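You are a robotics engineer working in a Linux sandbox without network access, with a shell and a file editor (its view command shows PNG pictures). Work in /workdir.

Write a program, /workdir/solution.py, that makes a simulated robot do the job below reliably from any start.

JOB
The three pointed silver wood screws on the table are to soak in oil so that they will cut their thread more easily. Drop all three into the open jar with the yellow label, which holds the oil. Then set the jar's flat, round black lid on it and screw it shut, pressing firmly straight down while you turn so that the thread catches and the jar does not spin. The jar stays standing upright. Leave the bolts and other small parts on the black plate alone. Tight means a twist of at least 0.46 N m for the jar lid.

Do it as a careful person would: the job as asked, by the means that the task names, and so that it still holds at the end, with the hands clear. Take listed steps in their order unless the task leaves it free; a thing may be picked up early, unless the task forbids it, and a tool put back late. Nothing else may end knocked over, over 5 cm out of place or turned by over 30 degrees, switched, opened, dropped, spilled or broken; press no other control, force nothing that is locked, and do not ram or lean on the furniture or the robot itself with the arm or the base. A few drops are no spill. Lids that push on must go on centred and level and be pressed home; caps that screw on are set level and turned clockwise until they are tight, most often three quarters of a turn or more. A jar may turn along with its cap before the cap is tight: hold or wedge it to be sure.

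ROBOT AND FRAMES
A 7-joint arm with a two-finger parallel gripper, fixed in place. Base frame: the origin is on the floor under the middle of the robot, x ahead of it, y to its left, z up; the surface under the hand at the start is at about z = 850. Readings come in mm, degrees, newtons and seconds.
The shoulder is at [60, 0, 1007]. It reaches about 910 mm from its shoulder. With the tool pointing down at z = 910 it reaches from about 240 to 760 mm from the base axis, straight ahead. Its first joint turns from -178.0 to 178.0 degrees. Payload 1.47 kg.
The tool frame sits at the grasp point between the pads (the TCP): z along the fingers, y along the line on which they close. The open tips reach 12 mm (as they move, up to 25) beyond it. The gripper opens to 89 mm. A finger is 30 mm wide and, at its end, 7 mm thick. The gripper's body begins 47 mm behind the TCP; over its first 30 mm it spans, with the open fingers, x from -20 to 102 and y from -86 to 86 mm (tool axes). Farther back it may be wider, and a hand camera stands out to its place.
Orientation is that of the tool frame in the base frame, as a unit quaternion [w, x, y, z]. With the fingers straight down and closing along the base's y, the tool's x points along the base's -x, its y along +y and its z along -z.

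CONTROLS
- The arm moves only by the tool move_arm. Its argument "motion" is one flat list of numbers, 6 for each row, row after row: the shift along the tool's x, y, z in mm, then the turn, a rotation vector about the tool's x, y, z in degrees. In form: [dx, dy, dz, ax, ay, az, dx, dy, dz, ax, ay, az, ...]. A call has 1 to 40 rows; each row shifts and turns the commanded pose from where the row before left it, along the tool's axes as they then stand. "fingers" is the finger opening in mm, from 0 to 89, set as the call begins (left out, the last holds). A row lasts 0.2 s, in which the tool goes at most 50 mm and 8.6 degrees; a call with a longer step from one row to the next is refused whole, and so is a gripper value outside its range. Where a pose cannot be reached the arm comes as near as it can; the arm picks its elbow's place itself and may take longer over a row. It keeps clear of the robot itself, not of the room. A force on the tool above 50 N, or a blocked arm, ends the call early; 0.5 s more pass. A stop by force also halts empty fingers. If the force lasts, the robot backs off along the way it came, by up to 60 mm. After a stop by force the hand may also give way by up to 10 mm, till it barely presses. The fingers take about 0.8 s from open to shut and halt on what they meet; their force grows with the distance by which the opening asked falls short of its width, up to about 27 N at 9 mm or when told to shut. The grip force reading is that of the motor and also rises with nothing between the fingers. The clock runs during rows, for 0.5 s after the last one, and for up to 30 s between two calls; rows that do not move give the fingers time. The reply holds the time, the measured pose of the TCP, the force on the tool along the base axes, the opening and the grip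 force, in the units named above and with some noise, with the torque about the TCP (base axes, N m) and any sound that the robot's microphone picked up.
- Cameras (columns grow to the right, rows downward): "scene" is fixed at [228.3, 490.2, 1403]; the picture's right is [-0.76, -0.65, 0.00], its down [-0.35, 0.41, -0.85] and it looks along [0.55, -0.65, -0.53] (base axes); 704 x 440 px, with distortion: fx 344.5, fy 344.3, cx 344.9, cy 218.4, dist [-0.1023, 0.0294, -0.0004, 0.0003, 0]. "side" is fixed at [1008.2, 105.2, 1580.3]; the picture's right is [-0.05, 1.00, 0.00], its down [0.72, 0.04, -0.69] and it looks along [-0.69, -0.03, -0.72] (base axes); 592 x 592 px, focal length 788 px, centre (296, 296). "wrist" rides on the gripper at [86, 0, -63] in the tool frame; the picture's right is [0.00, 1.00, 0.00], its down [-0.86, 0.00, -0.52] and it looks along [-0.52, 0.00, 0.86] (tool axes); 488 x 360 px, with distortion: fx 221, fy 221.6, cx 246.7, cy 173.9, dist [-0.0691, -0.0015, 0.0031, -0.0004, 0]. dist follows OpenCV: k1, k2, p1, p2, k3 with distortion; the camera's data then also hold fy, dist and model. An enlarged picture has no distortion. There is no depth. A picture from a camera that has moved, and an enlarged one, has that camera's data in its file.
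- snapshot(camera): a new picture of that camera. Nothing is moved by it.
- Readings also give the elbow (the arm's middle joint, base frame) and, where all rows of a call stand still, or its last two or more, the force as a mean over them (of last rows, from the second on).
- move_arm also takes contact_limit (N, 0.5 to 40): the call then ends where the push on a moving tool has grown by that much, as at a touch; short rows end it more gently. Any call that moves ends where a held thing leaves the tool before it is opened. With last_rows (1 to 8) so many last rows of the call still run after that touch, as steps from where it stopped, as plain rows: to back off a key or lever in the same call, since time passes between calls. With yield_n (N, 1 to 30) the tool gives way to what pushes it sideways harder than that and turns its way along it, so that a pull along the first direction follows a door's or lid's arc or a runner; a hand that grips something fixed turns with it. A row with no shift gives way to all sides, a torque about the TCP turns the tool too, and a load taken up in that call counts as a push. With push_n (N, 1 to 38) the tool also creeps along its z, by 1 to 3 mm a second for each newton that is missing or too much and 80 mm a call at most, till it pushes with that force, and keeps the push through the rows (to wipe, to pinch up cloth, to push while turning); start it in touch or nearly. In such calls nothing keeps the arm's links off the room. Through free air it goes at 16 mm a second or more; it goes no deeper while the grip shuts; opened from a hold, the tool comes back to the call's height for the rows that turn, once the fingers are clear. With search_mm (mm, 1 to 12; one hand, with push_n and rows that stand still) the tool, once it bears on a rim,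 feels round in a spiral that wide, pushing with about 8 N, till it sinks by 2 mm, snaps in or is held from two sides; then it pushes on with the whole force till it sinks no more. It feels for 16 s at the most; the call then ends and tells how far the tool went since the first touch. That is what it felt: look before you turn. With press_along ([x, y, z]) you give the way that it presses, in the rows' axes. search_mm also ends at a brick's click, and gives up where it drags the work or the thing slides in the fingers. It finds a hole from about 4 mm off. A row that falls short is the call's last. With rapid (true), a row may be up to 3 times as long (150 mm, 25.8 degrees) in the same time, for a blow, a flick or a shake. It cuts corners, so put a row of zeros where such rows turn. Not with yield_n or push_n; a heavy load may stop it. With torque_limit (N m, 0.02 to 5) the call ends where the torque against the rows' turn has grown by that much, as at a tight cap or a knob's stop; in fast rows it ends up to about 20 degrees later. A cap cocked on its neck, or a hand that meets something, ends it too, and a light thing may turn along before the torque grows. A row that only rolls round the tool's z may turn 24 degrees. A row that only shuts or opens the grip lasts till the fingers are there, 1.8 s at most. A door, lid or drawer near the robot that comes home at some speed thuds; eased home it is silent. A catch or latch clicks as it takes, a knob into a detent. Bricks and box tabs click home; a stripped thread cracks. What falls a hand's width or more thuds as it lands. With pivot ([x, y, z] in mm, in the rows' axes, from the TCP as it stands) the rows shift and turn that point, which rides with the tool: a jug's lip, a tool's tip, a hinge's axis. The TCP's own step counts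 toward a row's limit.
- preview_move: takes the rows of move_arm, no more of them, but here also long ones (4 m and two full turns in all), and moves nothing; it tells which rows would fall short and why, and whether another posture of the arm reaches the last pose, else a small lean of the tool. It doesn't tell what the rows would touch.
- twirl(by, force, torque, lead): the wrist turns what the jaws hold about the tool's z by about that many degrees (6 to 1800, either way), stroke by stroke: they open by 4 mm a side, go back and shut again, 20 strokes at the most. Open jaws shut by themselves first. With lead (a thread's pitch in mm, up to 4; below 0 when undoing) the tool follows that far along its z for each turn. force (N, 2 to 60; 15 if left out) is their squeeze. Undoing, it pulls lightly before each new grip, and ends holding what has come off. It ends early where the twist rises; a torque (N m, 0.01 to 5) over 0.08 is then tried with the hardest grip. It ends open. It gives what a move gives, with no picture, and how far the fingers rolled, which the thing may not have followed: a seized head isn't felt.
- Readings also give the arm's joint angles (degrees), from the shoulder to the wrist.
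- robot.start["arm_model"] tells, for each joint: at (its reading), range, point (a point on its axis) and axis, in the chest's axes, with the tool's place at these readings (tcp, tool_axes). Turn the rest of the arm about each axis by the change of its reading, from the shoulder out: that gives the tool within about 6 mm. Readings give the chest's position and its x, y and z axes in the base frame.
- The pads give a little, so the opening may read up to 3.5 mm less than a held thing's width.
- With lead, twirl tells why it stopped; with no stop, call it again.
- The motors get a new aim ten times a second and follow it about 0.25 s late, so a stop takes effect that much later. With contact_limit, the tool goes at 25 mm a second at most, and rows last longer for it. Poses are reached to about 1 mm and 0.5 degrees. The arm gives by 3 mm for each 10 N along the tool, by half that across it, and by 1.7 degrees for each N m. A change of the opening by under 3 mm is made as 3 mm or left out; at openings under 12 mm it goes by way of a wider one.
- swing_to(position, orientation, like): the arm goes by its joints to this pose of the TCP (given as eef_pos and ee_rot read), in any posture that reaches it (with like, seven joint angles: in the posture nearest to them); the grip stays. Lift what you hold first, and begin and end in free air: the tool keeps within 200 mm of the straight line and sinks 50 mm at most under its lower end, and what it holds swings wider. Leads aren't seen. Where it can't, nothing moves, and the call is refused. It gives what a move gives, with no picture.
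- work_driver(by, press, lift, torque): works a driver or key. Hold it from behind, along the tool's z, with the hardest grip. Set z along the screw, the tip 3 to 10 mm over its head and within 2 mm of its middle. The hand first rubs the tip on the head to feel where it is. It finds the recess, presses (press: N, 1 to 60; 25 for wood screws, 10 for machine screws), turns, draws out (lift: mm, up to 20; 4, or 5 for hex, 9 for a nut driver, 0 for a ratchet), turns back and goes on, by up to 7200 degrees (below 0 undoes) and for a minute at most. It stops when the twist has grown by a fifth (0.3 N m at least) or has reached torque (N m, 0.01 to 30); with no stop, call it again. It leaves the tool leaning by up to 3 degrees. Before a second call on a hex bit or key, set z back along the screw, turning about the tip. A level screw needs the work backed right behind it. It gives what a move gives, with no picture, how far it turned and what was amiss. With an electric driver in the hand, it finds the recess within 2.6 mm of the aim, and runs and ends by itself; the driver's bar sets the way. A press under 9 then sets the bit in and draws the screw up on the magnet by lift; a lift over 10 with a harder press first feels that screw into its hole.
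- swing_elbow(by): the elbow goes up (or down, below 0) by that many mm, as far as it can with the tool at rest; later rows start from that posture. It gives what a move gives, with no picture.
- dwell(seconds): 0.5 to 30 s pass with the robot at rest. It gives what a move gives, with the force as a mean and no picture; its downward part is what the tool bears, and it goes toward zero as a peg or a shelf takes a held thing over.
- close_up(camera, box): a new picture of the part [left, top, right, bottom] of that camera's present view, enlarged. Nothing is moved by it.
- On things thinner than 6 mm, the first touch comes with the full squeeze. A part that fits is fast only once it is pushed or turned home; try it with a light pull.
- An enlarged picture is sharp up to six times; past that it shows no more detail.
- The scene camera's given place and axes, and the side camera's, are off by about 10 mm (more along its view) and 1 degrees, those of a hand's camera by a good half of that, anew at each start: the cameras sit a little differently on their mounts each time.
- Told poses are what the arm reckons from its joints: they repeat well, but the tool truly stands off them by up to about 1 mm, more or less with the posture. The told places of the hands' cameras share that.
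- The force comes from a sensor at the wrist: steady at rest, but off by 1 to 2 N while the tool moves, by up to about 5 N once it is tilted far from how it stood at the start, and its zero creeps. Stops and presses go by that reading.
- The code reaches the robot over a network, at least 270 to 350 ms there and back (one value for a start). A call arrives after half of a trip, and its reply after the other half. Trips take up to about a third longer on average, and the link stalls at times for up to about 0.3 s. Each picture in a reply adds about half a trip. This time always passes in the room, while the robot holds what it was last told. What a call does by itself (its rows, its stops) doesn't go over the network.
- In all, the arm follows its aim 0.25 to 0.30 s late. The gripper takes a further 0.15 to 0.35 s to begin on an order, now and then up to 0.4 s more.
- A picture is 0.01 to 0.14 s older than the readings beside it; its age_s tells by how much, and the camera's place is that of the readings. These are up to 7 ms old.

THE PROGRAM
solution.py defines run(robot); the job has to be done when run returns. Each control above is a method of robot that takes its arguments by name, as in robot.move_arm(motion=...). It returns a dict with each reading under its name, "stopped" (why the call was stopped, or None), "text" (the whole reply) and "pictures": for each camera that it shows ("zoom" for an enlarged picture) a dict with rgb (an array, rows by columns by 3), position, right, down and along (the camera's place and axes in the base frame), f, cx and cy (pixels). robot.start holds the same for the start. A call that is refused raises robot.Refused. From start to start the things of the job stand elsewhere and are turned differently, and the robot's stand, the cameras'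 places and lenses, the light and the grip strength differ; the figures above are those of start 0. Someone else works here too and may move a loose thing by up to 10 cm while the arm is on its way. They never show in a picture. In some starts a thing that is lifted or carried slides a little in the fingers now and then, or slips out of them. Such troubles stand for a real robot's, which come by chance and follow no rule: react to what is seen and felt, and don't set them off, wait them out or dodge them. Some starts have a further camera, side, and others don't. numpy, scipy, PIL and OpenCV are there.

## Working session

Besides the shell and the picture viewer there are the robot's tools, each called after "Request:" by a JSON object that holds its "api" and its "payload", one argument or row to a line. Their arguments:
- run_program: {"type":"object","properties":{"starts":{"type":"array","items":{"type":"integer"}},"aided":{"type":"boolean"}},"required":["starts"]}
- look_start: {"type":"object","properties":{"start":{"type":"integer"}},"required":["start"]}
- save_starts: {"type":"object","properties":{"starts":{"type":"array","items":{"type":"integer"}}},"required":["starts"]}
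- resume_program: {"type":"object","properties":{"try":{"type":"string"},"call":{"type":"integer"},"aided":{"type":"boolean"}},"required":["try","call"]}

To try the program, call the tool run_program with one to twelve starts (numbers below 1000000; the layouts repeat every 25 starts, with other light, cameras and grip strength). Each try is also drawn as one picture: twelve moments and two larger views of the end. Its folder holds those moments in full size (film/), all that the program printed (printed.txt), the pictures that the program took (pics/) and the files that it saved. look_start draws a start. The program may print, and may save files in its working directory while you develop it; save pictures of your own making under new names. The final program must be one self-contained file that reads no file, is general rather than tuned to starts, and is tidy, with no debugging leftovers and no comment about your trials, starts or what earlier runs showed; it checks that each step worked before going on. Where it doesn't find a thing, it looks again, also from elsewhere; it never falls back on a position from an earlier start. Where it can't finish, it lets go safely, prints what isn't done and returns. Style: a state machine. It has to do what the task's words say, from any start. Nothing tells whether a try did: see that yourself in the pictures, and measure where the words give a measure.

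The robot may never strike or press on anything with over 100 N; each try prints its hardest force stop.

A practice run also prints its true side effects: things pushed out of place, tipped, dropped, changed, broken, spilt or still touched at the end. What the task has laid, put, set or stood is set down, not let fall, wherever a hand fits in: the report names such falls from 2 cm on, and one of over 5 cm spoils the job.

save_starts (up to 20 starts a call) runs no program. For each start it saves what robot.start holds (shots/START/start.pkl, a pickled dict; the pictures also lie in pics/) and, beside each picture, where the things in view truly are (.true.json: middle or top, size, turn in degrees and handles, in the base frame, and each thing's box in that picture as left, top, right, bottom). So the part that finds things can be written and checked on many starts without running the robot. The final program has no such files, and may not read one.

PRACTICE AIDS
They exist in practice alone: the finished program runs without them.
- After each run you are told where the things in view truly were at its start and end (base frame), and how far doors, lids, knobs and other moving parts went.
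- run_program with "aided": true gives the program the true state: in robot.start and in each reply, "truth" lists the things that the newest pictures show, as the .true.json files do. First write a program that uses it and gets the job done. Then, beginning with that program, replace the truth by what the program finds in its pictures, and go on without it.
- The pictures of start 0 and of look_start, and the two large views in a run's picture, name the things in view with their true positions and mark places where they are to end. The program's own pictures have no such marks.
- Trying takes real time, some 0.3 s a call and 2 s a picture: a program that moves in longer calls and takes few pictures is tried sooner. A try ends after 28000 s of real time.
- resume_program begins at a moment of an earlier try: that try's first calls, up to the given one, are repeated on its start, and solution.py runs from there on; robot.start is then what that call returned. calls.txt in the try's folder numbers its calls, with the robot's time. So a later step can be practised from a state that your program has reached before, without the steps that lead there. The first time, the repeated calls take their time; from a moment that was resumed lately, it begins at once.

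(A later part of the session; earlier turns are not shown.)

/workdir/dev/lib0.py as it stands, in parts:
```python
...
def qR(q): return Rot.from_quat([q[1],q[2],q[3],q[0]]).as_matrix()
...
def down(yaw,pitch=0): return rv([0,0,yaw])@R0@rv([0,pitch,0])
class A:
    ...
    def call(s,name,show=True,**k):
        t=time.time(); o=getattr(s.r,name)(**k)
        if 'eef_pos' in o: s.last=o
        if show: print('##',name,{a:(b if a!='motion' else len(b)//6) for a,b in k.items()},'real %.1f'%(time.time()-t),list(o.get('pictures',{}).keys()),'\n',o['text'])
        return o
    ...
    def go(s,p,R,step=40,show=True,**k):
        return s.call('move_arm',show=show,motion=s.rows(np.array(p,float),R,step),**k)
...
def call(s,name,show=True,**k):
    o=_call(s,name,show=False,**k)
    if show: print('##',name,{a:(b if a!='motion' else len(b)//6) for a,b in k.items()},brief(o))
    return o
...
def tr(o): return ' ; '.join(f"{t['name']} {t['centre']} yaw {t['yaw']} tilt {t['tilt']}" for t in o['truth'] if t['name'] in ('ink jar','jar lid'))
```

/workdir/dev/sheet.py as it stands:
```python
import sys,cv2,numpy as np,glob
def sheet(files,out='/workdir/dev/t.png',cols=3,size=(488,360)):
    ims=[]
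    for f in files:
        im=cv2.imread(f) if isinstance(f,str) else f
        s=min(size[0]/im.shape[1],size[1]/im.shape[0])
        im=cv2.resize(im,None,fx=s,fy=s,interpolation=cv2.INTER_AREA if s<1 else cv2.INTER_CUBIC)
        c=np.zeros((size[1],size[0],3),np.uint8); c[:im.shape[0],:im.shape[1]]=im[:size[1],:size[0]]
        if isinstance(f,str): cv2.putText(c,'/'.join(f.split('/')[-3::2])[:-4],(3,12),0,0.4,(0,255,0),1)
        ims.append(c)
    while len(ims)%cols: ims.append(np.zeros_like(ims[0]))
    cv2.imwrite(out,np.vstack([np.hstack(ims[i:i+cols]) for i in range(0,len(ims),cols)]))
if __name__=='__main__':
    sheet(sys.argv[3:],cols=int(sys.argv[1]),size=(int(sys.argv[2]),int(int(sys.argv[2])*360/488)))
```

Request:
{"api": "resume_program", "payload": {
  "try": "003_start0",
  "call": 64,
  "aided": true
}}

```text
start 0: the program ran to its end; ended at 149 s after 23 calls; force stops 0; side effects: ink yellow/cap is still touched; picture: runs/006_start0/film.png
truly, at the start (base frame, mm): wood screw middle [618.0, -42.0, 854.0], turned -128.0 degrees; ink jar middle [604.0, 194.0, 895.0], turned 85.0 degrees; wood screw middle [448.0, 118.0, 854.0], turned 28.0 degrees; wood screw middle [612.0, 78.0, 854.0], turned -138.0 degrees; jar lid middle [368.0, 127.0, 857.0], turned -45.0 degrees
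truly, at the end (base frame, mm): ink jar middle [604.0, 194.0, 895.0], turned 29.0 degrees; jar lid middle [604.0, 194.0, 936.0], turned -65.0 degrees; cloth tape roll middle [757.0, 170.0, 874.0], turned -45.0 degrees; short tape strip middle [478.0, 295.0, 855.0], its own corners [[432.0, 327.0, 851.0], [505.0, 247.0, 866.0], [523.0, 263.0, 863.0], [450.0, 343.0, 852.0]], 100% lying open; short tape strip middle [508.0, 324.0, 852.0], its own corners [[456.0, 347.0, 852.0], [545.0, 283.0, 860.0], [559.0, 302.0, 857.0], [470.0, 366.0, 852.0]], 100% lying open; cardboard spacer middle [727.0, 37.0, 852.0], turned -37.0 degrees; ink spatula middle [590.0, 421.0, 857.0], turned 127.0 degrees; release paper middle [424.0, 333.0, 859.0], its own corners [[254.0, 375.0, 863.0], [478.0, 172.0, 893.0], [595.0, 291.0, 862.0], [372.0, 494.0, 887.0]], 100% lying open; long tape strip middle [391.0, 300.0, 857.0], its own corners [[273.0, 377.0, 860.0], [476.0, 192.0, 883.0], [509.0, 225.0, 874.0], [306.0, 411.0, 864.0]], 100% lying open; cardboard spacer middle [769.0, -2.0, 852.0], turned -20.0 degrees; cardboard spacer middle [687.0, -51.0, 852.0], turned -51.0 degrees; short tape strip middle [410.0, 416.0, 856.0], its own corners [[364.0, 447.0, 868.0], [438.0, 368.0, 851.0], [456.0, 385.0, 851.0], [382.0, 462.0, 871.0]], 100% lying open; short tape strip middle [380.0, 387.0, 854.0], its own corners [[329.0, 411.0, 861.0], [416.0, 344.0, 852.0], [430.0, 363.0, 851.0], [345.0, 429.0, 865.0]], 100% lying open; cardboard spacer middle [730.0, -87.0, 852.0], turned -33.0 degrees; battery charger middle [924.0, 220.0, 879.0], turned -59.0 degrees; battery pack middle [873.0, 471.0, 874.0], turned -65.0 degrees
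 195.0, 939.0] yaw -155.0 tilt 0
## move_arm {'motion': 3, 'push_n': 15, 'torque_limit': 0.6} t=131.3 p=[603.9, 194.6, 952.6] yaw=-120.2 F=[-3.2, -1.3, 13.8] T=[0.02, 0.31, 0.07] w=68.4 allow: [250.0, -120.0]
      ink jar [604.0, 195.0, 895.0] yaw 86.0 tilt 0 ; jar lid [604.0, 195.0, 938.0] yaw 175.0 tilt 0
## move_arm {'motion': 3, 'push_n': 15, 'torque_limit': 0.6} t=133.4 p=[604.2, 195.0, 952.3] yaw=-149.7 F=[-1.5, -0.3, 13.4] T=[0.1, 0.06, 0.07] w=68.4 allow: [220.0, -150.0]
      ink jar [605.0, 196.0, 895.0] yaw 85.0 tilt 0 ; jar lid [605.0, 196.0, 938.0] yaw 145.0 tilt 0
## move_arm {'motion': 3, 'push_n': 15, 'torque_limit': 0.6} t=135.6 p=[604.3, 195.3, 951.8] yaw=-179.7 F=[-1.2, -0.1, 12.8] T=[0.13, 0.06, 0.06] w=68.4 allow: [190.0, -180.0]
      ink jar [605.0, 196.0, 895.0] yaw 85.0 tilt 0 ; jar lid [605.0, 196.0, 938.0] yaw 115.0 tilt 0
## move_arm {'motion': 3, 'push_n': 15, 'torque_limit': 0.6} t=137.8 p=[604.4, 195.6, 951.5] yaw=150.3 F=[-1.7, 0.0, 14.5] T=[0.11, 0.11, 0.06] w=68.4 allow: [160.0, -210.0]
      ink jar [605.0, 196.0, 895.0] yaw 85.0 tilt 0 ; jar lid [605.0, 196.0, 937.0] yaw 85.0 tilt 0
## move_arm {'motion': 3, 'push_n': 15, 'torque_limit': 0.6} t=140.1 p=[604.6, 195.7, 951.3] yaw=120.1 F=[1.3, 1.3, 13.8] T=[0.01, 0.06, 0.07] w=68.4 allow: [130.0, -240.0]
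      ink jar [605.0, 195.0, 895.0] yaw 85.0 tilt 0 ; jar lid [605.0, 195.0, 937.0] yaw 55.0 tilt 0
## move_arm {'motion': 3, 'push_n': 15, 'torque_limit': 0.6} t=142.2 p=[603.9, 195.0, 951.0] yaw=90.0 F=[-0.2, 1.1, 15.1] T=[0.05, 0.33, 0.06] w=68.4 allow: [100.0, -270.0]
      ink jar [604.0, 195.0, 895.0] yaw 83.0 tilt 0 ; jar lid [604.0, 195.0, 937.0] yaw 25.0 tilt 0
## move_arm {'motion': 3, 'push_n': 15, 'torque_limit': 0.6} t=144.3 p=[604.3, 194.7, 950.7] yaw=59.9 F=[0.0, 0.7, 14.2] T=[0.14, 0.13, 0.06] w=68.4 allow: [70.0, -300.0]
      ink jar [604.0, 194.0, 895.0] yaw 82.0 tilt 0 ; jar lid [604.0, 194.0, 936.0] yaw -5.0 tilt 0
## move_arm {'motion': 3, 'push_n': 15, 'torque_limit': 0.6} t=146.5 p=[604.2, 194.3, 950.7] yaw=30.1 F=[-0.5, 0.1, 14.6] T=[0.04, 0.04, 0.12] w=68.4 allow: [40.0, -330.0]
      ink jar [604.0, 194.0, 895.0] yaw 59.0 tilt 0 ; jar lid [604.0, 194.0, 936.0] yaw -35.0 tilt 0
## move_arm {'motion': 3, 'push_n': 15, 'torque_limit': 0.6} t=148.7 p=[604.2, 194.1, 950.7] yaw=0.1 F=[0.6, 0.0, 13.6] T=[-0.05, -0.02, 0.12] w=68.4 allow: [10.0, -360.0]
      ink jar [604.0, 194.0, 895.0] yaw 29.0 tilt 0 ; jar lid [604.0, 194.0, 936.0] yaw -65.0 tilt 0
```

```bash
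cd /workdir; head -8 runs/006_start0/printed.txt | cut -c1-230; cat runs/006_start0/calls.txt | tail -3
```

```text
## move_arm {'motion': 1} t=108.9 p=[603.5, 193.4, 962.7] yaw=-60.3 F=[0.1, -0.3, -0.1] T=[0.03, 0.01, -0.01] w=68.4 allow: [310.0, -70.0]
## move_arm {'motion': 5, 'push_n': 15, 'search_mm': 4} t=127.0 p=[604.1, 194.6, 953.1] yaw=-60.8 F=[0.4, -0.6, 7.9] T=[-0.01, 0.18, -0.06] w=68.4 mean force: [0.06, -0.22, 7.8] | allow: [310.0, -60.0] | the tool went since the fi
      ink jar [604.0, 195.0, 895.0] yaw 87.0 tilt 0 ; jar lid [604.0, 195.0, 939.0] yaw -126.0 tilt 0
## move_arm {'motion': 3, 'push_n': 15, 'torque_limit': 0.6} t=129.2 p=[604.1, 194.5, 952.7] yaw=-89.7 F=[-3.9, -1.3, 15.4] T=[-0.1, 0.3, 0.06] w=68.4 allow: [280.0, -90.0]
      ink jar [604.0, 195.0, 895.0] yaw 86.0 tilt 0 ; jar lid [604.0, 195.0, 939.0] yaw -155.0 tilt 0
## move_arm {'motion': 3, 'push_n': 15, 'torque_limit': 0.6} t=131.3 p=[603.9, 194.6, 952.6] yaw=-120.2 F=[-3.2, -1.3, 13.8] T=[0.02, 0.31, 0.07] w=68.4 allow: [250.0, -120.0]
      ink jar [604.0, 195.0, 895.0] yaw 86.0 tilt 0 ; jar lid [604.0, 195.0, 938.0] yaw 175.0 tilt 0
## move_arm {'motion': 3, 'push_n': 15, 'torque_limit': 0.6} t=133.4 p=[604.2, 195.0, 952.3] yaw=-149.7 F=[-1.5, -0.3, 13.4] T=[0.1, 0.06, 0.07] w=68.4 allow: [220.0, -150.0]
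85 146.9 s close_up
86 148.7 s move_arm
87 149.1 s close_up
```

```bash
cd /workdir; cat > solution.py <<'E'
exec(open('/workdir/dev/lib0.py').read())
def run(robot):
    a=A(robot)
    def see(): 
        o=a.call('close_up',show=False,camera='side',box=[340,380,490,550]); print('     ',tr(o))
    a.call('move_arm',motion=[0,0,-4,0,0,0],show=False)
    a.call('move_arm',motion=[0]*6,fingers=89,show=False)
    a.go([604,194,1000],down(0),show=False)
    a.go([604,194,1000],down(150),fingers=48,show=False)
    a.go([604,194,1000],down(300),show=False)
    a.go([604,194,960],down(300),step=5,contact_limit=3)
    for f in (20,30,38):
        a.call('move_arm',motion=[0]*30,push_n=f,show=False)
        for i in range(2):
            o=a.call('move_arm',motion=[0,0,0,0,0,4]*5,push_n=f); see()
    for i in range(3):
        a.call('move_arm',motion=[0,0,1,0,0,0]+[0]*12)
        o=a.call('move_arm',motion=[0,0,0,0,0,4]*5); see()
E
```

```text
(no output)
```

Request:
{"api": "resume_program", "payload": {
  "try": "006_start0",
  "call": 86,
  "aided": true
}}

```text
start 0: the program ran to its end; ended at 206 s after 30 calls; force stops 0; side effects: ink yellow/cap is still touched; picture: runs/007_start0/film.png
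truly, at the start (base frame, mm): wood screw middle [618.0, -42.0, 854.0], turned -128.0 degrees; ink jar middle [604.0, 194.0, 895.0], turned 85.0 degrees; wood screw middle [448.0, 118.0, 854.0], turned 28.0 degrees; wood screw middle [612.0, 78.0, 854.0], turned -138.0 degrees; jar lid middle [368.0, 127.0, 857.0], turned -45.0 degrees
truly, at the end (base frame, mm): ink jar middle [612.0, 194.0, 895.0], turned -142.0 degrees; jar lid middle [612.0, 194.0, 936.0], turned 116.0 degrees; cloth tape roll middle [757.0, 170.0, 874.0], turned -45.0 degrees; short tape strip middle [478.0, 295.0, 855.0], its own corners [[432.0, 327.0, 851.0], [505.0, 247.0, 866.0], [523.0, 263.0, 863.0], [450.0, 343.0, 852.0]], 100% lying open; short tape strip middle [508.0, 324.0, 852.0], its own corners [[456.0, 347.0, 852.0], [545.0, 283.0, 860.0], [559.0, 302.0, 857.0], [470.0, 366.0, 852.0]], 100% lying open; ink spatula middle [590.0, 421.0, 857.0], turned 127.0 degrees; release paper middle [424.0, 333.0, 859.0], its own corners [[254.0, 375.0, 863.0], [478.0, 172.0, 893.0], [595.0, 291.0, 862.0], [372.0, 494.0, 887.0]], 100% lying open; long tape strip middle [391.0, 300.0, 857.0], its own corners [[273.0, 377.0, 860.0], [476.0, 192.0, 883.0], [509.0, 225.0, 874.0], [306.0, 411.0, 864.0]], 100% lying open; cardboard spacer middle [687.0, -51.0, 852.0], turned -51.0 degrees; short tape strip middle [410.0, 416.0, 856.0], its own corners [[364.0, 447.0, 868.0], [438.0, 368.0, 851.0], [456.0, 385.0, 851.0], [382.0, 462.0, 871.0]], 100% lying open; short tape strip middle [380.0, 387.0, 854.0], its own corners [[329.0, 411.0, 861.0], [416.0, 344.0, 852.0], [430.0, 363.0, 851.0], [345.0, 429.0, 865.0]], 100% lying open; cardboard spacer middle [730.0, -87.0, 852.0], turned -33.0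 degrees; battery charger middle [924.0, 220.0, 879.0], turned -59.0 degrees; battery pack middle [873.0, 471.0, 874.0], turned -65.0 degrees; bolt middle [989.0, 377.0, 860.0], turned -22.0 degrees; bolt middle [988.0, 397.0, 860.0], turned 145.0 degrees
.1 p=[609.0, 193.9, 966.4] yaw=-99.9 F=[1.4, 0.5, 21.0] T=[-0.09, -0.16, 0.18] w=46.8 allow: [270.0, -100.0]
      ink jar [612.0, 194.0, 895.0] yaw -9.0 tilt 0 ; jar lid [612.0, 194.0, 936.0] yaw -104.0 tilt 0
## move_arm {'motion': 5, 'push_n': 30} t=180.4 p=[610.2, 192.2, 963.9] yaw=-119.9 F=[2.1, -0.7, 29.8] T=[-0.24, -0.04, 0.21] w=52.8 allow: [250.0, -120.0]
      ink jar [611.0, 193.0, 895.0] yaw -27.0 tilt 0 ; jar lid [611.0, 193.0, 936.0] yaw -124.0 tilt 0
## move_arm {'motion': 5, 'push_n': 30} t=183.0 p=[609.7, 191.1, 963.8] yaw=-139.6 F=[1.6, -1.7, 29.9] T=[-0.27, 0.04, 0.25] w=52.8 allow: [230.0, -140.0]
      ink jar [611.0, 192.0, 895.0] yaw -46.0 tilt 0 ; jar lid [611.0, 192.0, 936.0] yaw -144.0 tilt 0
## move_arm {'motion': 5, 'push_n': 38} t=188.7 p=[610.5, 189.7, 963.5] yaw=-159.8 F=[-0.7, -2.9, 38.8] T=[-0.33, 0.27, 0.3] w=53.2 allow: [210.0, -160.0]
      ink jar [612.0, 190.0, 895.0] yaw -65.0 tilt 0 ; jar lid [611.0, 190.0, 936.0] yaw -164.0 tilt 0
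## move_arm {'motion': 5, 'push_n': 38} t=191.3 p=[609.5, 189.7, 962.7] yaw=-179.7 F=[-2.0, -3.4, 38.4] T=[-0.17, 0.39, 0.36] w=56.0 allow: [190.0, -180.0]
      ink jar [611.0, 191.0, 895.0] yaw -84.0 tilt 0 ; jar lid [611.0, 191.0, 936.0] yaw 176.0 tilt 0
## move_arm {'motion': 3} t=194.0 p=[609.5, 189.8, 963.1] yaw=179.9 F=[-0.2, -2.3, 39.5] T=[-0.07, 0.38, 0.14] w=54.8 mean force: [-0.58, -2.78, 40.55] | allow: [190.0, -180.0]
## move_arm {'motion': 5} t=196.5 p=[609.2, 190.1, 962.7] yaw=160.1 F=[-1.4, -2.2, 40.1] T=[0.08, 0.39, 0.28] w=55.2 allow: [170.0, -200.0]
      ink jar [611.0, 192.0, 895.0] yaw -103.0 tilt 0 ; jar lid [611.0, 192.0, 936.0] yaw 156.0 tilt 0
## move_arm {'motion': 3} t=198.7 p=[609.2, 190.1, 962.6] yaw=159.8 F=[-1.7, -2.0, 40.7] T=[0.12, 0.36, 0.13] w=55.5 mean force: [-1.67, -1.96, 40.87] | allow: [170.0, -200.0]
## move_arm {'motion': 5} t=200.6 p=[609.2, 191.6, 962.6] yaw=140.5 F=[-1.0, -0.7, 40.7] T=[0.29, 0.15, 0.38] w=55.5 allow: [150.0, -220.0]
      ink jar [611.0, 193.0, 895.0] yaw -123.0 tilt 0 ; jar lid [611.0, 193.0, 936.0] yaw 136.0 tilt 0
## move_arm {'motion': 3} t=202.9 p=[609.2, 191.6, 962.4] yaw=140.1 F=[-1.3, -0.5, 42.2] T=[0.28, 0.21, 0.17] w=56.0 mean force: [-1.58, -0.54, 42.13] | allow: [150.0, -220.0]
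## move_arm {'motion': 5} t=204.9 p=[609.9, 192.9, 962.4] yaw=120.5 F=[-2.8, 0.9, 42.1] T=[0.26, 0.03, 0.4] w=56.0 allow: [130.0, -240.0]
      ink jar [612.0, 194.0, 895.0] yaw -142.0 tilt 0 ; jar lid [612.0, 194.0, 936.0] yaw 116.0 tilt 0
```

```bash
cd /workdir; head -12 runs/007_start0/printed.txt | cut -c1-200
```

```text
## move_arm {'motion': 8, 'contact_limit': 3} t=165.7 p=[604.7, 193.8, 967.4] yaw=-60.1 F=[-0.2, 0.1, 0.9] T=[0.01, 0.0, 0.0] w=48.4 allow: [310.0, -70.0] | stopped in row 8: the force on the tool cha
## move_arm {'motion': 5, 'push_n': 20} t=170.5 p=[607.7, 194.4, 966.6] yaw=-79.7 F=[0.0, 0.1, 19.7] T=[-0.01, -0.05, 0.17] w=46.8 allow: [290.0, -80.0]
      ink jar [611.0, 196.0, 895.0] yaw 11.0 tilt 0 ; jar lid [611.0, 196.0, 936.0] yaw -84.0 tilt 0
## move_arm {'motion': 5, 'push_n': 20} t=173.1 p=[609.0, 193.9, 966.4] yaw=-99.9 F=[1.4, 0.5, 21.0] T=[-0.09, -0.16, 0.18] w=46.8 allow: [270.0, -100.0]
      ink jar [612.0, 194.0, 895.0] yaw -9.0 tilt 0 ; jar lid [612.0, 194.0, 936.0] yaw -104.0 tilt 0
## move_arm {'motion': 5, 'push_n': 30} t=180.4 p=[610.2, 192.2, 963.9] yaw=-119.9 F=[2.1, -0.7, 29.8] T=[-0.24, -0.04, 0.21] w=52.8 allow: [250.0, -120.0]
      ink jar [611.0, 193.0, 895.0] yaw -27.0 tilt 0 ; jar lid [611.0, 193.0, 936.0] yaw -124.0 tilt 0
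## move_arm {'motion': 5, 'push_n': 30} t=183.0 p=[609.7, 191.1, 963.8] yaw=-139.6 F=[1.6, -1.7, 29.9] T=[-0.27, 0.04, 0.25] w=52.8 allow: [230.0, -140.0]
      ink jar [611.0, 192.0, 895.0] yaw -46.0 tilt 0 ; jar lid [611.0, 192.0, 936.0] yaw -144.0 tilt 0
## move_arm {'motion': 5, 'push_n': 38} t=188.7 p=[610.5, 189.7, 963.5] yaw=-159.8 F=[-0.7, -2.9, 38.8] T=[-0.33, 0.27, 0.3] w=53.2 allow: [210.0, -160.0]
      ink jar [612.0, 190.0, 895.0] yaw -65.0 tilt 0 ; jar lid [611.0, 190.0, 936.0] yaw -164.0 tilt 0
## move_arm {'motion': 5, 'push_n': 38} t=191.3 p=[609.5, 189.7, 962.7] yaw=-179.7 F=[-2.0, -3.4, 38.4] T=[-0.17, 0.39, 0.36] w=56.0 allow: [190.0, -180.0]
```

```bash
cd /workdir; head -8 runs/007_start0/calls.txt | cut -c1-60; tail -31 runs/007_start0/calls.txt | head -9; cat > solution.py <<'E'
exec(open('/workdir/dev/lib0.py').read())
def run(robot):
    a=A(robot)
    def see(): 
        o=a.call('close_up',show=False,camera='side',box=[340,380,490,550]); print('     ',tr(o))
    a.call('move_arm',motion=[0,0,-4,0,0,0],show=False)
    a.call('move_arm',motion=[0]*6,fingers=89,show=False)
    a.go([604,194,1000],down(0),show=False)
    a.go([604,194,1000],down(150),fingers=44,show=False)
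    a.go([604,194,1000],down(300),show=False)
    a.go([604,194,960],down(300),step=5,contact_limit=3)
    a.call('move_arm',motion=[0]*60,push_n=38)
    for sp,n,lim in ((4,8,0.4),(12,4,0.4),(24,3,0.4),(24,3,0.5)):
        a.call('dwell',seconds=3)
        print('speed',sp)
        o=a.call('move_arm',motion=[0,0,0,0,0,sp]*n,push_n=38,torque_limit=lim); see()
    a.call('move_arm',motion=[0]*30,push_n=15)
    a.call('move_arm',motion=[0,2,0,0,0,0]*8,push_n=15); see()
    a.call('move_arm',motion=[0,-2,0,0,0,0]*8,push_n=15); see()
E
```

```text
1 3.2 s move_arm
2 3.6 s close_up
3 5.7 s move_arm
4 6.0 s close_up
5 8.2 s move_arm
6 10.3 s move_arm
7 12.1 s move_arm
8 12.5 s snapshot
86 148.7 s move_arm
87 149.9 s move_arm
88 151.8 s move_arm
89 153.4 s move_arm
90 158.3 s move_arm
91 163.1 s move_arm
92 165.7 s move_arm
93 168.6 s move_arm
94 170.5 s move_arm
```

Request:
{"api": "resume_program", "payload": {
  "try": "006_start0",
  "call": 86,
  "aided": true
}}

```text
start 0: the program ran to its end; ended at 209 s after 24 calls; force stops 0; side effects: ink yellow/cap is still touched; picture: runs/008_start0/film.png
truly, at the start (base frame, mm): wood screw middle [618.0, -42.0, 854.0], turned -128.0 degrees; ink jar middle [604.0, 194.0, 895.0], turned 85.0 degrees; wood screw middle [448.0, 118.0, 854.0], turned 28.0 degrees; wood screw middle [612.0, 78.0, 854.0], turned -138.0 degrees; jar lid middle [368.0, 127.0, 857.0], turned -45.0 degrees
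truly, at the end (base frame, mm): ink jar middle [604.0, 194.0, 895.0], turned 173.0 degrees; jar lid middle [604.0, 194.0, 936.0], turned 71.0 degrees; cloth tape roll middle [757.0, 170.0, 874.0], turned -45.0 degrees; short tape strip middle [478.0, 295.0, 855.0], its own corners [[432.0, 327.0, 851.0], [505.0, 247.0, 866.0], [523.0, 263.0, 863.0], [450.0, 343.0, 852.0]], 100% lying open; short tape strip middle [508.0, 324.0, 852.0], its own corners [[456.0, 347.0, 852.0], [545.0, 283.0, 860.0], [559.0, 302.0, 857.0], [470.0, 366.0, 852.0]], 100% lying open; cardboard spacer middle [727.0, 37.0, 852.0], turned -37.0 degrees; ink spatula middle [590.0, 421.0, 857.0], turned 127.0 degrees; release paper middle [424.0, 333.0, 859.0], its own corners [[254.0, 375.0, 863.0], [478.0, 172.0, 893.0], [595.0, 291.0, 862.0], [372.0, 494.0, 887.0]], 100% lying open; long tape strip middle [391.0, 300.0, 857.0], its own corners [[273.0, 377.0, 860.0], [476.0, 192.0, 883.0], [509.0, 225.0, 874.0], [306.0, 411.0, 864.0]], 100% lying open; cardboard spacer middle [769.0, -2.0, 852.0], turned -20.0 degrees; cardboard spacer middle [687.0, -51.0, 852.0], turned -51.0 degrees; short tape strip middle [410.0, 416.0, 856.0], its own corners [[364.0, 447.0, 868.0], [438.0, 368.0, 851.0], [456.0, 385.0, 851.0], [382.0, 462.0, 871.0]], 100% lying open; short tape strip middle [380.0, 387.0, 854.0], its own corners [[329.0, 411.0, 861.0], [416.0, 344.0, 852.0], [430.0, 363.0, 851.0], [345.0, 429.0, 865.0]], 100% lying open; cardboard spacer middle [730.0, -87.0, 852.0], turned -33.0 degrees; battery charger middle [924.0, 220.0, 879.0], turned -59.0 degrees; battery pack middle [873.0, 471.0, 874.0], turned -65.0 degrees
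onds': 3} t=173.1 p=[606.4, 193.6, 967.7] yaw=-60.2 F=[-11.8, -2.0, 44.9] T=[-0.18, 0.74, 0.0] w=40.8 mean force: [-10.91, -2.2, 43.0]
speed 4
## move_arm {'motion': 8, 'push_n': 38, 'torque_limit': 0.4} t=177.2 p=[611.6, 196.1, 966.0] yaw=-91.6 F=[-0.5, 2.3, 40.0] T=[0.01, -0.23, 0.31] w=46.8 allow: [280.0, -100.0]
      ink jar [616.0, 197.0, 895.0] yaw 4.0 tilt 0 ; jar lid [616.0, 197.0, 936.0] yaw -96.0 tilt 0
## dwell {'seconds': 3} t=181.6 p=[611.7, 196.0, 966.0] yaw=-92.0 F=[-0.6, 2.4, 40.1] T=[0.02, -0.23, 0.08] w=46.8 mean force: [-0.53, 2.42, 40.13]
speed 12
## move_arm {'motion': 4, 'push_n': 38, 'torque_limit': 0.4} t=184.8 p=[612.6, 189.9, 966.7] yaw=-140.2 F=[5.6, -2.6, 38.6] T=[-0.48, 0.07, 0.11] w=45.2 allow: [230.0, -140.0]
      ink jar [615.0, 188.0, 895.0] yaw -45.0 tilt 0 ; jar lid [615.0, 188.0, 936.0] yaw -145.0 tilt 0
## dwell {'seconds': 3} t=189.3 p=[612.3, 190.0, 966.7] yaw=-140.3 F=[5.3, -2.4, 37.8] T=[-0.44, 0.1, 0.08] w=44.8 mean force: [4.76, -2.56, 39.19]
speed 24
## move_arm {'motion': 3, 'push_n': 38, 'torque_limit': 0.4} t=192.0 p=[607.3, 191.8, 965.9] yaw=147.9 F=[-4.1, -1.6, 37.1] T=[0.05, 0.41, 0.27] w=47.2 allow: [160.0, -220.0]
      ink jar [608.0, 192.0, 895.0] yaw -115.0 tilt 0 ; jar lid [608.0, 192.0, 936.0] yaw 144.0 tilt 0
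## dwell {'seconds': 3} t=196.7 p=[607.3, 191.5, 965.7] yaw=147.7 F=[-4.8, -1.5, 37.2] T=[0.1, 0.39, 0.05] w=49.2 mean force: [-3.8, -1.28, 35.57]
speed 24
## move_arm {'motion': 3, 'push_n': 38, 'torque_limit': 0.5} t=198.9 p=[610.1, 193.7, 966.3] yaw=76.3 F=[2.8, 2.1, 36.7] T=[-0.07, -0.21, 0.18] w=45.6 allow: [90.0, -290.0]
      ink jar [613.0, 193.0, 895.0] yaw 174.0 tilt 0 ; jar lid [613.0, 193.0, 936.0] yaw 72.0 tilt 0
## move_arm {'motion': 5, 'push_n': 15} t=202.2 p=[606.3, 193.7, 967.4] yaw=75.7 F=[0.5, 0.0, 15.4] T=[0.0, 0.01, 0.02] w=42.4 mean force: [2.57, 0.42, 18.89] | allow: [90.0, -290.0]
## move_arm {'motion': 8, 'push_n': 15} t=204.8 p=[592.6, 195.8, 967.2] yaw=75.6 F=[4.9, -1.9, 15.1] T=[-0.11, -0.34, 0.0] w=42.8 allow: [90.0, -290.0]
      ink jar [599.0, 195.0, 895.0] yaw 173.0 tilt 0 ; jar lid [599.0, 195.0, 936.0] yaw 71.0 tilt 0
## move_arm {'motion': 8, 'push_n': 15} t=207.9 p=[600.0, 194.6, 968.3] yaw=75.7 F=[1.1, -1.0, 1.9] T=[0.0, -0.07, -0.02] w=41.2 allow: [90.0, -290.0] | stopped in row 8: the held thing left the tool; the commanded pose is now the measured one
      ink jar [604.0, 194.0, 895.0] yaw 173.0 tilt 0 ; jar lid [604.0, 194.0, 936.0] yaw 71.0 tilt 0
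```

```bash
cd /workdir; head -9 $(ls -d runs/* | tail -1)/printed.txt | cut -c1-250
```

```text
## move_arm {'motion': 9, 'contact_limit': 3} t=165.7 p=[604.1, 193.9, 967.8] yaw=-60.0 F=[-0.3, -0.2, 1.0] T=[0.02, 0.01, 0.0] w=43.6 allow: [310.0, -70.0] | stopped in row 9: the force on the tool changed by as much as was asked
## move_arm {'motion': 10, 'push_n': 38} t=169.3 p=[606.6, 194.1, 966.1] yaw=-60.0 F=[-10.1, -1.8, 42.0] T=[-0.17, 0.7, 0.01] w=48.8 mean force: [-8.11, -0.86, 31.78] | allow: [310.0, -70.0]
## dwell {'seconds': 3} t=173.1 p=[606.4, 193.6, 967.7] yaw=-60.2 F=[-11.8, -2.0, 44.9] T=[-0.18, 0.74, 0.0] w=40.8 mean force: [-10.91, -2.2, 43.0]
speed 4
## move_arm {'motion': 8, 'push_n': 38, 'torque_limit': 0.4} t=177.2 p=[611.6, 196.1, 966.0] yaw=-91.6 F=[-0.5, 2.3, 40.0] T=[0.01, -0.23, 0.31] w=46.8 allow: [280.0, -100.0]
      ink jar [616.0, 197.0, 895.0] yaw 4.0 tilt 0 ; jar lid [616.0, 197.0, 936.0] yaw -96.0 tilt 0
## dwell {'seconds': 3} t=181.6 p=[611.7, 196.0, 966.0] yaw=-92.0 F=[-0.6, 2.4, 40.1] T=[0.02, -0.23, 0.08] w=46.8 mean force: [-0.53, 2.42, 40.13]
speed 12
## move_arm {'motion': 4, 'push_n': 38, 'torque_limit': 0.4} t=184.8 p=[612.6, 189.9, 966.7] yaw=-140.2 F=[5.6, -2.6, 38.6] T=[-0.48, 0.07, 0.11] w=45.2 allow: [230.0, -140.0]
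```

```bash
cd /workdir; cat > solution.py <<'E'
exec(open('/workdir/dev/lib0.py').read())
def run(robot):
    a=A(robot)
    def see(): 
        o=a.call('close_up',show=False,camera='side',box=[340,380,490,550]); print('     ',tr(o))
    a.call('move_arm',motion=[0,0,-4,0,0,0],show=False)
    a.call('move_arm',motion=[0]*6,fingers=89,show=False)
    a.go([604,194,1000],down(0),show=False)
    a.go([604,194,1000],down(150),fingers=44,show=False)
    a.go([604,194,1000],down(300),show=False)
    a.go([604,194,973],down(300),step=5,contact_limit=3)
    try:
        o=a.call('work_driver',by=90,press=58,lift=0,torque=0.6,show=False); print(o['text']); see()
    except robot.Refused as e: print('refused',e)
E
```

```text
(no output)
```

Request:
{"api": "resume_program", "payload": {
  "try": "006_start0",
  "call": 86,
  "aided": true
}}

```text
start 0: the program ran to its end; ended at 166 s after 8 calls; force stops 0; side effects: none; picture: runs/009_start0/film.png
truly, at the start (base frame, mm): wood screw middle [618.0, -42.0, 854.0], turned -128.0 degrees; ink jar middle [604.0, 194.0, 895.0], turned 85.0 degrees; wood screw middle [448.0, 118.0, 854.0], turned 28.0 degrees; wood screw middle [612.0, 78.0, 854.0], turned -138.0 degrees; jar lid middle [368.0, 127.0, 857.0], turned -45.0 degrees
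truly, at the end (base frame, mm): ink jar middle [604.0, 194.0, 895.0], turned 29.0 degrees; jar lid middle [604.0, 194.0, 936.0], turned -65.0 degrees; cloth tape roll middle [757.0, 170.0, 874.0], turned -45.0 degrees; short tape strip middle [478.0, 295.0, 855.0], its own corners [[432.0, 327.0, 851.0], [505.0, 247.0, 866.0], [523.0, 263.0, 863.0], [450.0, 343.0, 852.0]], 100% lying open; short tape strip middle [508.0, 324.0, 852.0], its own corners [[456.0, 347.0, 852.0], [545.0, 283.0, 860.0], [559.0, 302.0, 857.0], [470.0, 366.0, 852.0]], 100% lying open; cardboard spacer middle [727.0, 37.0, 852.0], turned -37.0 degrees; ink spatula middle [590.0, 421.0, 857.0], turned 127.0 degrees; release paper middle [424.0, 333.0, 859.0], its own corners [[254.0, 375.0, 863.0], [478.0, 172.0, 893.0], [595.0, 291.0, 862.0], [372.0, 494.0, 887.0]], 100% lying open; long tape strip middle [391.0, 300.0, 857.0], its own corners [[273.0, 377.0, 860.0], [476.0, 192.0, 883.0], [509.0, 225.0, 874.0], [306.0, 411.0, 864.0]], 100% lying open; cardboard spacer middle [769.0, -2.0, 852.0], turned -20.0 degrees; cardboard spacer middle [687.0, -51.0, 852.0], turned -51.0 degrees; short tape strip middle [410.0, 416.0, 856.0], its own corners [[364.0, 447.0, 868.0], [438.0, 368.0, 851.0], [456.0, 385.0, 851.0], [382.0, 462.0, 871.0]], 100% lying open; short tape strip middle [380.0, 387.0, 854.0], its own corners [[329.0, 411.0, 861.0], [416.0, 344.0, 852.0], [430.0, 363.0, 851.0], [345.0, 429.0, 865.0]], 100% lying open; cardboard spacer middle [730.0, -87.0, 852.0], turned -33.0 degrees; battery charger middle [924.0, 220.0, 879.0], turned -59.0 degrees; battery pack middle [873.0, 471.0, 874.0], turned -65.0 degrees
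## move_arm {'motion': 6, 'contact_limit': 3} t=164.8 p=[603.5, 194.2, 973.2] yaw=-60.1 F=[0.0, 0.0, 0.4] T=[0.01, -0.02, 0.0] w=43.6 allow: [310.0, -70.0]
time: 165.2
eef_pos: [603.5, 194.0, 973.2]
ee_rot: [-0.003, 0.501, 0.866, 0.0]
wrist_force: [0.1, -0.1, 0.3]
ft_torque: [0.02, 0.01, 0.0]
gripper_width: 43.6
gripper_force: 0.1
joint angles: [-119.7, -30.2, 126.7, 87.9, 25.0, 74.6, -115.9]
elbow: [183.1, 131.0, 1244.2]
chest position: [-0.1, 0.1, 1007.0]
chest axes: [[1.0, 0.0, 0.0], [0.0, 1.0, 0.0], [0.0, 0.0, 1.0]]
turned: 0.0
stopped: shut, and nothing is held
      ink jar [604.0, 194.0, 895.0] yaw 29.0 tilt 0 ; jar lid [604.0, 194.0, 936.0] yaw -65.0 tilt 0
```

```bash
cd /workdir; cat >> dev/lib0.py <<'E'
_brief=brief
def brief(o):
    b=_brief(o)
    if 'eef_pos' in o:
        z=qR(o['ee_rot'])[:,2]; b=b.replace(' F=',' lean=%s F='%np.round(np.degrees(z[:2]),1).tolist())
    import re
    return re.sub(r'\|? ?allow: \[.*?\]','',b).replace('mean force','mF')
E
cat > solution.py <<'E'
exec(open('/workdir/dev/lib0.py').read())
def run(robot):
    a=A(robot)
    def see(): 
        o=a.call('close_up',show=False,camera='side',box=[340,380,490,550]); print('     ',tr(o))
    a.call('move_arm',motion=[0,0,-4,0,0,0],show=False)
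    a.call('move_arm',motion=[0]*6,fingers=89,show=False)
    a.go([604,194,1000],down(0),show=False)
    a.go([604,194,1000],down(150),fingers=44,show=False)
    a.go([604,194,1000],down(300),show=False)
    a.go([604,194,960],down(300),step=5,contact_limit=3,show=False)
    a.call('move_arm',motion=[0]*60,push_n=36)
    a.call('move_arm',motion=[0,0,0,0,0,4]*5)
    for lim in (0.36,0.39,0.42,0.45,0.48,0.51):
        for i in range(4):
            o=a.call('dwell',seconds=1.5,show=False); f=np.linalg.norm(o['mean force'])
            if abs(f-47)<0.7: break
            a.call('move_arm',motion=[0,0,float(np.clip((47-f)*0.3,-3,3)),0,0,0],show=False)
        o=a.call('dwell',seconds=3)
        o=a.call('move_arm',motion=[0,0,0,0,0,5]*8,torque_limit=max(0.05,round(lim-o['ft_torque'][2],3))); see()
E
```

```text
(no output)
```

Request:
{"api": "resume_program", "payload": {
  "try": "006_start0",
  "call": 86,
  "aided": true
}}

```text
start 0: the program ran to its end; ended at 308 s after 74 calls; force stops 0; side effects: ink yellow/cap is still touched; picture: runs/010_start0/film.png
truly, at the start (base frame, mm): wood screw middle [618.0, -42.0, 854.0], turned -128.0 degrees; ink jar middle [604.0, 194.0, 895.0], turned 85.0 degrees; wood screw middle [448.0, 118.0, 854.0], turned 28.0 degrees; wood screw middle [612.0, 78.0, 854.0], turned -138.0 degrees; jar lid middle [368.0, 127.0, 857.0], turned -45.0 degrees
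truly, at the end (base frame, mm): ink jar middle [604.0, 196.0, 895.0], turned -141.0 degrees; jar lid middle [604.0, 196.0, 936.0], turned 117.0 degrees; cloth tape roll middle [757.0, 170.0, 874.0], turned -45.0 degrees; short tape strip middle [478.0, 295.0, 855.0], its own corners [[432.0, 327.0, 851.0], [505.0, 247.0, 866.0], [523.0, 263.0, 863.0], [450.0, 343.0, 852.0]], 100% lying open; short tape strip middle [508.0, 324.0, 852.0], its own corners [[456.0, 347.0, 852.0], [545.0, 283.0, 860.0], [559.0, 302.0, 857.0], [470.0, 366.0, 852.0]], 100% lying open; cardboard spacer middle [727.0, 37.0, 852.0], turned -37.0 degrees; ink spatula middle [590.0, 421.0, 857.0], turned 127.0 degrees; release paper middle [424.0, 333.0, 859.0], its own corners [[254.0, 375.0, 863.0], [478.0, 172.0, 893.0], [595.0, 291.0, 862.0], [372.0, 494.0, 887.0]], 100% lying open; long tape strip middle [391.0, 300.0, 857.0], its own corners [[273.0, 377.0, 860.0], [476.0, 192.0, 883.0], [509.0, 225.0, 874.0], [306.0, 411.0, 864.0]], 100% lying open; cardboard spacer middle [769.0, -2.0, 852.0], turned -20.0 degrees; cardboard spacer middle [687.0, -51.0, 852.0], turned -51.0 degrees; short tape strip middle [410.0, 416.0, 856.0], its own corners [[364.0, 447.0, 868.0], [438.0, 368.0, 851.0], [456.0, 385.0, 851.0], [382.0, 462.0, 871.0]], 100% lying open; short tape strip middle [380.0, 387.0, 854.0], its own corners [[329.0, 411.0, 861.0], [416.0, 344.0, 852.0], [430.0, 363.0, 851.0], [345.0, 429.0, 865.0]], 100% lying open; cardboard spacer middle [730.0, -87.0, 852.0], turned -33.0 degrees; battery charger middle [924.0, 220.0, 879.0], turned -59.0 degrees; battery pack middle [873.0, 471.0, 874.0], turned -65.0 degrees
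he measured one
## dwell {'seconds': 3} t=190.0 p=[608.9, 194.4, 967.3] yaw=-68.5 lean=[1.4, 0.4] F=[-4.2, -1.1, 22.4] T=[-0.01, 0.37, 0.0] w=42.0 mF: [-4.29, -1.09, 22.61]
## move_arm {'motion': 8, 'torque_limit': 0.36} t=193.9 p=[612.1, 193.9, 967.0] yaw=-108.7 lean=[2.0, 0.2] F=[0.5, -1.0, 21.2] T=[-0.18, -0.03, 0.13] w=43.6
      ink jar [618.0, 193.0, 895.0] yaw -15.0 tilt 0 ; jar lid [618.0, 193.0, 936.0] yaw -113.0 tilt 0
## dwell {'seconds': 3} t=216.1 p=[613.5, 193.3, 963.6] yaw=-108.6 lean=[2.6, 0.1] F=[0.8, -0.7, 32.0] T=[-0.26, -0.08, -0.07] w=49.2 mF: [0.86, -0.72, 32.08]
## move_arm {'motion': 8, 'torque_limit': 0.46} t=219.1 p=[613.8, 190.6, 964.0] yaw=-148.3 lean=[2.1, 0.0] F=[2.2, -4.4, 32.4] T=[-0.27, 0.17, 0.29] w=49.6
      ink jar [616.0, 189.0, 895.0] yaw -54.0 tilt 0 ; jar lid [616.0, 189.0, 936.0] yaw -152.0 tilt 0
## dwell {'seconds': 3} t=239.4 p=[614.2, 191.0, 962.5] yaw=-148.8 lean=[2.3, -0.2] F=[-2.6, -2.6, 44.6] T=[-0.36, 0.44, -0.02] w=52.0 mF: [-2.78, -2.72, 44.56]
## move_arm {'motion': 8, 'torque_limit': 0.44} t=242.8 p=[613.8, 190.0, 962.3] yaw=172.0 lean=[2.1, 0.5] F=[-4.4, -4.2, 45.2] T=[-0.01, 0.61, 0.41] w=52.4
      ink jar [614.0, 189.0, 895.0] yaw -90.0 tilt 0 ; jar lid [614.0, 189.0, 936.0] yaw 168.0 tilt 0
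## dwell {'seconds': 3} t=261.8 p=[611.2, 193.8, 930.8] yaw=171.2 lean=[1.3, 0.4] F=[3.0, -0.1, 9.0] T=[0.04, 0.06, 0.01] w=70.0 mF: [3.17, 0.07, 9.11]
## move_arm {'motion': 8, 'torque_limit': 0.44} t=264.4 p=[610.1, 193.5, 929.9] yaw=131.6 lean=[1.5, 0.2] F=[2.4, -0.9, 8.3] T=[-0.02, 0.08, 0.05] w=70.0
      ink jar [610.0, 188.0, 895.0] yaw -95.0 tilt 0 ; jar lid [610.0, 188.0, 936.0] yaw 163.0 tilt 0
## dwell {'seconds': 3} t=283.3 p=[610.2, 193.7, 922.0] yaw=131.5 lean=[1.7, 0.4] F=[-0.7, -0.1, 14.8] T=[0.04, 0.08, 0.0] w=73.2 mF: [-0.69, -0.23, 14.76]
## move_arm {'motion': 8, 'torque_limit': 0.48} t=285.8 p=[610.4, 194.3, 920.1] yaw=91.6 lean=[1.4, 0.4] F=[-1.4, -0.3, 12.0] T=[0.03, 0.03, 0.09] w=79.6
      ink jar [608.0, 192.0, 895.0] yaw -107.0 tilt 0 ; jar lid [608.0, 192.0, 936.0] yaw 151.0 tilt 0
## dwell {'seconds': 3} t=304.8 p=[613.4, 194.0, 917.8] yaw=91.5 lean=[1.4, 0.4] F=[3.5, 1.0, 23.9] T=[-0.01, 0.39, 0.0] w=86.3 mF: [3.53, 1.08, 23.95]
## move_arm {'motion': 8, 'torque_limit': 0.51} t=307.4 p=[611.3, 192.8, 915.5] yaw=51.7 lean=[1.5, 0.6] F=[-0.9, -1.7, 21.7] T=[0.14, 0.25, 0.23] w=91.2
      ink jar [604.0, 196.0, 895.0] yaw -141.0 tilt 0 ; jar lid [604.0, 196.0, 936.0] yaw 117.0 tilt 0
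```

```bash
cd /workdir; head -12 $(ls -d runs/* | tail -1)/printed.txt | cut -c1-280
```

```text
## move_arm {'motion': 10, 'push_n': 36} t=169.4 p=[606.4, 194.0, 966.4] yaw=-60.0 lean=[0.7, 0.1] F=[-9.1, -1.6, 40.3] T=[-0.17, 0.65, 0.02] w=47.6 mF: [-7.58, -0.79, 30.64] 
## move_arm {'motion': 5} t=171.3 p=[607.8, 194.4, 967.6] yaw=-68.6 lean=[0.8, 0.2] F=[-0.5, -0.3, 5.0] T=[0.0, 0.12, 0.01] w=44.0 | stopped in row 3: the held thing left the tool; the commanded pose is now the measured one
## dwell {'seconds': 3} t=190.0 p=[608.9, 194.4, 967.3] yaw=-68.5 lean=[1.4, 0.4] F=[-4.2, -1.1, 22.4] T=[-0.01, 0.37, 0.0] w=42.0 mF: [-4.29, -1.09, 22.61]
## move_arm {'motion': 8, 'torque_limit': 0.36} t=193.9 p=[612.1, 193.9, 967.0] yaw=-108.7 lean=[2.0, 0.2] F=[0.5, -1.0, 21.2] T=[-0.18, -0.03, 0.13] w=43.6
      ink jar [618.0, 193.0, 895.0] yaw -15.0 tilt 0 ; jar lid [618.0, 193.0, 936.0] yaw -113.0 tilt 0
## dwell {'seconds': 3} t=216.1 p=[613.5, 193.3, 963.6] yaw=-108.6 lean=[2.6, 0.1] F=[0.8, -0.7, 32.0] T=[-0.26, -0.08, -0.07] w=49.2 mF: [0.86, -0.72, 32.08]
## move_arm {'motion': 8, 'torque_limit': 0.46} t=219.1 p=[613.8, 190.6, 964.0] yaw=-148.3 lean=[2.1, 0.0] F=[2.2, -4.4, 32.4] T=[-0.27, 0.17, 0.29] w=49.6
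      ink jar [616.0, 189.0, 895.0] yaw -54.0 tilt 0 ; jar lid [616.0, 189.0, 936.0] yaw -152.0 tilt 0
## dwell {'seconds': 3} t=239.4 p=[614.2, 191.0, 962.5] yaw=-148.8 lean=[2.3, -0.2] F=[-2.6, -2.6, 44.6] T=[-0.36, 0.44, -0.02] w=52.0 mF: [-2.78, -2.72, 44.56]
## move_arm {'motion': 8, 'torque_limit': 0.44} t=242.8 p=[613.8, 190.0, 962.3] yaw=172.0 lean=[2.1, 0.5] F=[-4.4, -4.2, 45.2] T=[-0.01, 0.61, 0.41] w=52.4
      ink jar [614.0, 189.0, 895.0] yaw -90.0 tilt 0 ; jar lid [614.0, 189.0, 936.0] yaw 168.0 tilt 0
## dwell {'seconds': 3} t=261.8 p=[611.2, 193.8, 930.8] yaw=171.2 lean=[1.3, 0.4] F=[3.0, -0.1, 9.0] T=[0.04, 0.06, 0.01] w=70.0 mF: [3.17, 0.07, 9.11]
```

```bash
cd /workdir
cat > solution.py <<'E'
exec(open('/workdir/dev/lib0.py').read())
def run(robot):
    a=A(robot); seen={}
    for az,r in ((-40,560),(-10,600),(20,600),(45,600),(70,560),(90,500)):
        u=np.array([np.cos(np.radians(az)),np.sin(np.radians(az))])
        a.go([*(u*r+[60,0]),1080],down(az),show=False)
        o=a.call('snapshot',camera='wrist',show=False)
        for t in o['truth']: seen[(t['name'],tuple(t['centre']))]=t
    with open('things.txt','w') as f:
        for k,t in sorted(seen.items()): print(t['name'],t['centre'],t.get('size'),t.get('yaw'),file=f)
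E
```

```text
(no output)
```

Request:
{"api": "run_program", "payload": {
  "starts": [0],
  "aided": true
}}

```text
start 0: the program ran to its end; ended at 19 s after 12 calls; force stops 0; side effects: none; picture: runs/011_start0/film.png
truly, at the start (base frame, mm): wood screw middle [618.0, -42.0, 854.0], turned -128.0 degrees; ink jar middle [604.0, 194.0, 895.0], turned 85.0 degrees; wood screw middle [448.0, 118.0, 854.0], turned 28.0 degrees; wood screw middle [612.0, 78.0, 854.0], turned -138.0 degrees; jar lid middle [368.0, 127.0, 857.0], turned -45.0 degrees
truly, at the end (base frame, mm): wood screw middle [618.0, -42.0, 854.0], turned -128.0 degrees; ink jar middle [604.0, 194.0, 895.0], turned 85.0 degrees; wood screw middle [448.0, 118.0, 854.0], turned 28.0 degrees; wood screw middle [612.0, 78.0, 854.0], turned -138.0 degrees; fabric patch middle [230.0, 564.0, 851.0], its own corners [[206.0, 425.0, 851.0], [368.0, 573.0, 851.0], [254.0, 699.0, 851.0], [92.0, 552.0, 851.0]], 100% lying open; short tape strip middle [380.0, 387.0, 854.0], its own corners [[329.0, 411.0, 861.0], [416.0, 344.0, 852.0], [430.0, 363.0, 851.0], [345.0, 429.0, 865.0]], 100% lying open; short tape strip middle [410.0, 416.0, 856.0], its own corners [[364.0, 447.0, 868.0], [438.0, 368.0, 851.0], [456.0, 385.0, 851.0], [382.0, 462.0, 871.0]], 100% lying open; long tape strip middle [391.0, 300.0, 857.0], its own corners [[273.0, 377.0, 860.0], [476.0, 192.0, 883.0], [509.0, 225.0, 874.0], [306.0, 411.0, 864.0]], 100% lying open
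```

```bash
cd /workdir; d=$(ls -d runs/* | tail -1); ls $d; cat $(find $d -name things.txt); python3 dev/sheet.py 3 488 $(ls $d/pics/*wrist.png | tail -6)
```

```text
calls.txt
film
film.png
pics
printed.txt
solution.py
things.txt
battery charger [924.0, 220.0, 879.0] [165.0, 94.0, 58.0] -59.0
battery pack [735.0, 660.0, 883.0] [90.0, 66.0, 48.0] -37.0
battery pack [873.0, 471.0, 874.0] [90.0, 66.0, 48.0] -65.0
cardboard spacer [687.0, -51.0, 852.0] [38.0, 64.0, 4.0] -51.0
cardboard spacer [727.0, 37.0, 852.0] [38.0, 64.0, 4.0] -37.0
cardboard spacer [730.0, -87.0, 852.0] [38.0, 64.0, 4.0] -33.0
cardboard spacer [769.0, -2.0, 852.0] [38.0, 64.0, 4.0] -20.0
cloth tape roll [757.0, 170.0, 874.0] [112.0, 112.0, 48.0] -45.0
fabric patch [230.0, 564.0, 851.0] None None
ink jar [604.0, 194.0, 895.0] [76.0, 76.0, 90.0] 85.0
ink spatula [590.0, 421.0, 857.0] [200.0, 36.0, 14.0] 127.0
jar lid [368.0, 127.0, 857.0] [69.0, 68.0, 15.0] -45.0
long tape strip [391.0, 300.0, 857.0] None None
release paper [424.0, 333.0, 859.0] None None
short tape strip [380.0, 387.0, 854.0] None None
short tape strip [410.0, 416.0, 856.0] None None
short tape strip [478.0, 295.0, 855.0] None None
short tape strip [508.0, 324.0, 852.0] None None
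squeegee [809.0, -393.0, 861.0] [180.0, 107.0, 22.0] -45.0
wood screw [448.0, 118.0, 854.0] [56.0, 8.0, 9.0] 28.0
wood screw [612.0, 78.0, 854.0] [38.0, 8.0, 9.0] -138.0
wood screw [618.0, -42.0, 854.0] [55.0, 8.0, 9.0] -128.0
```

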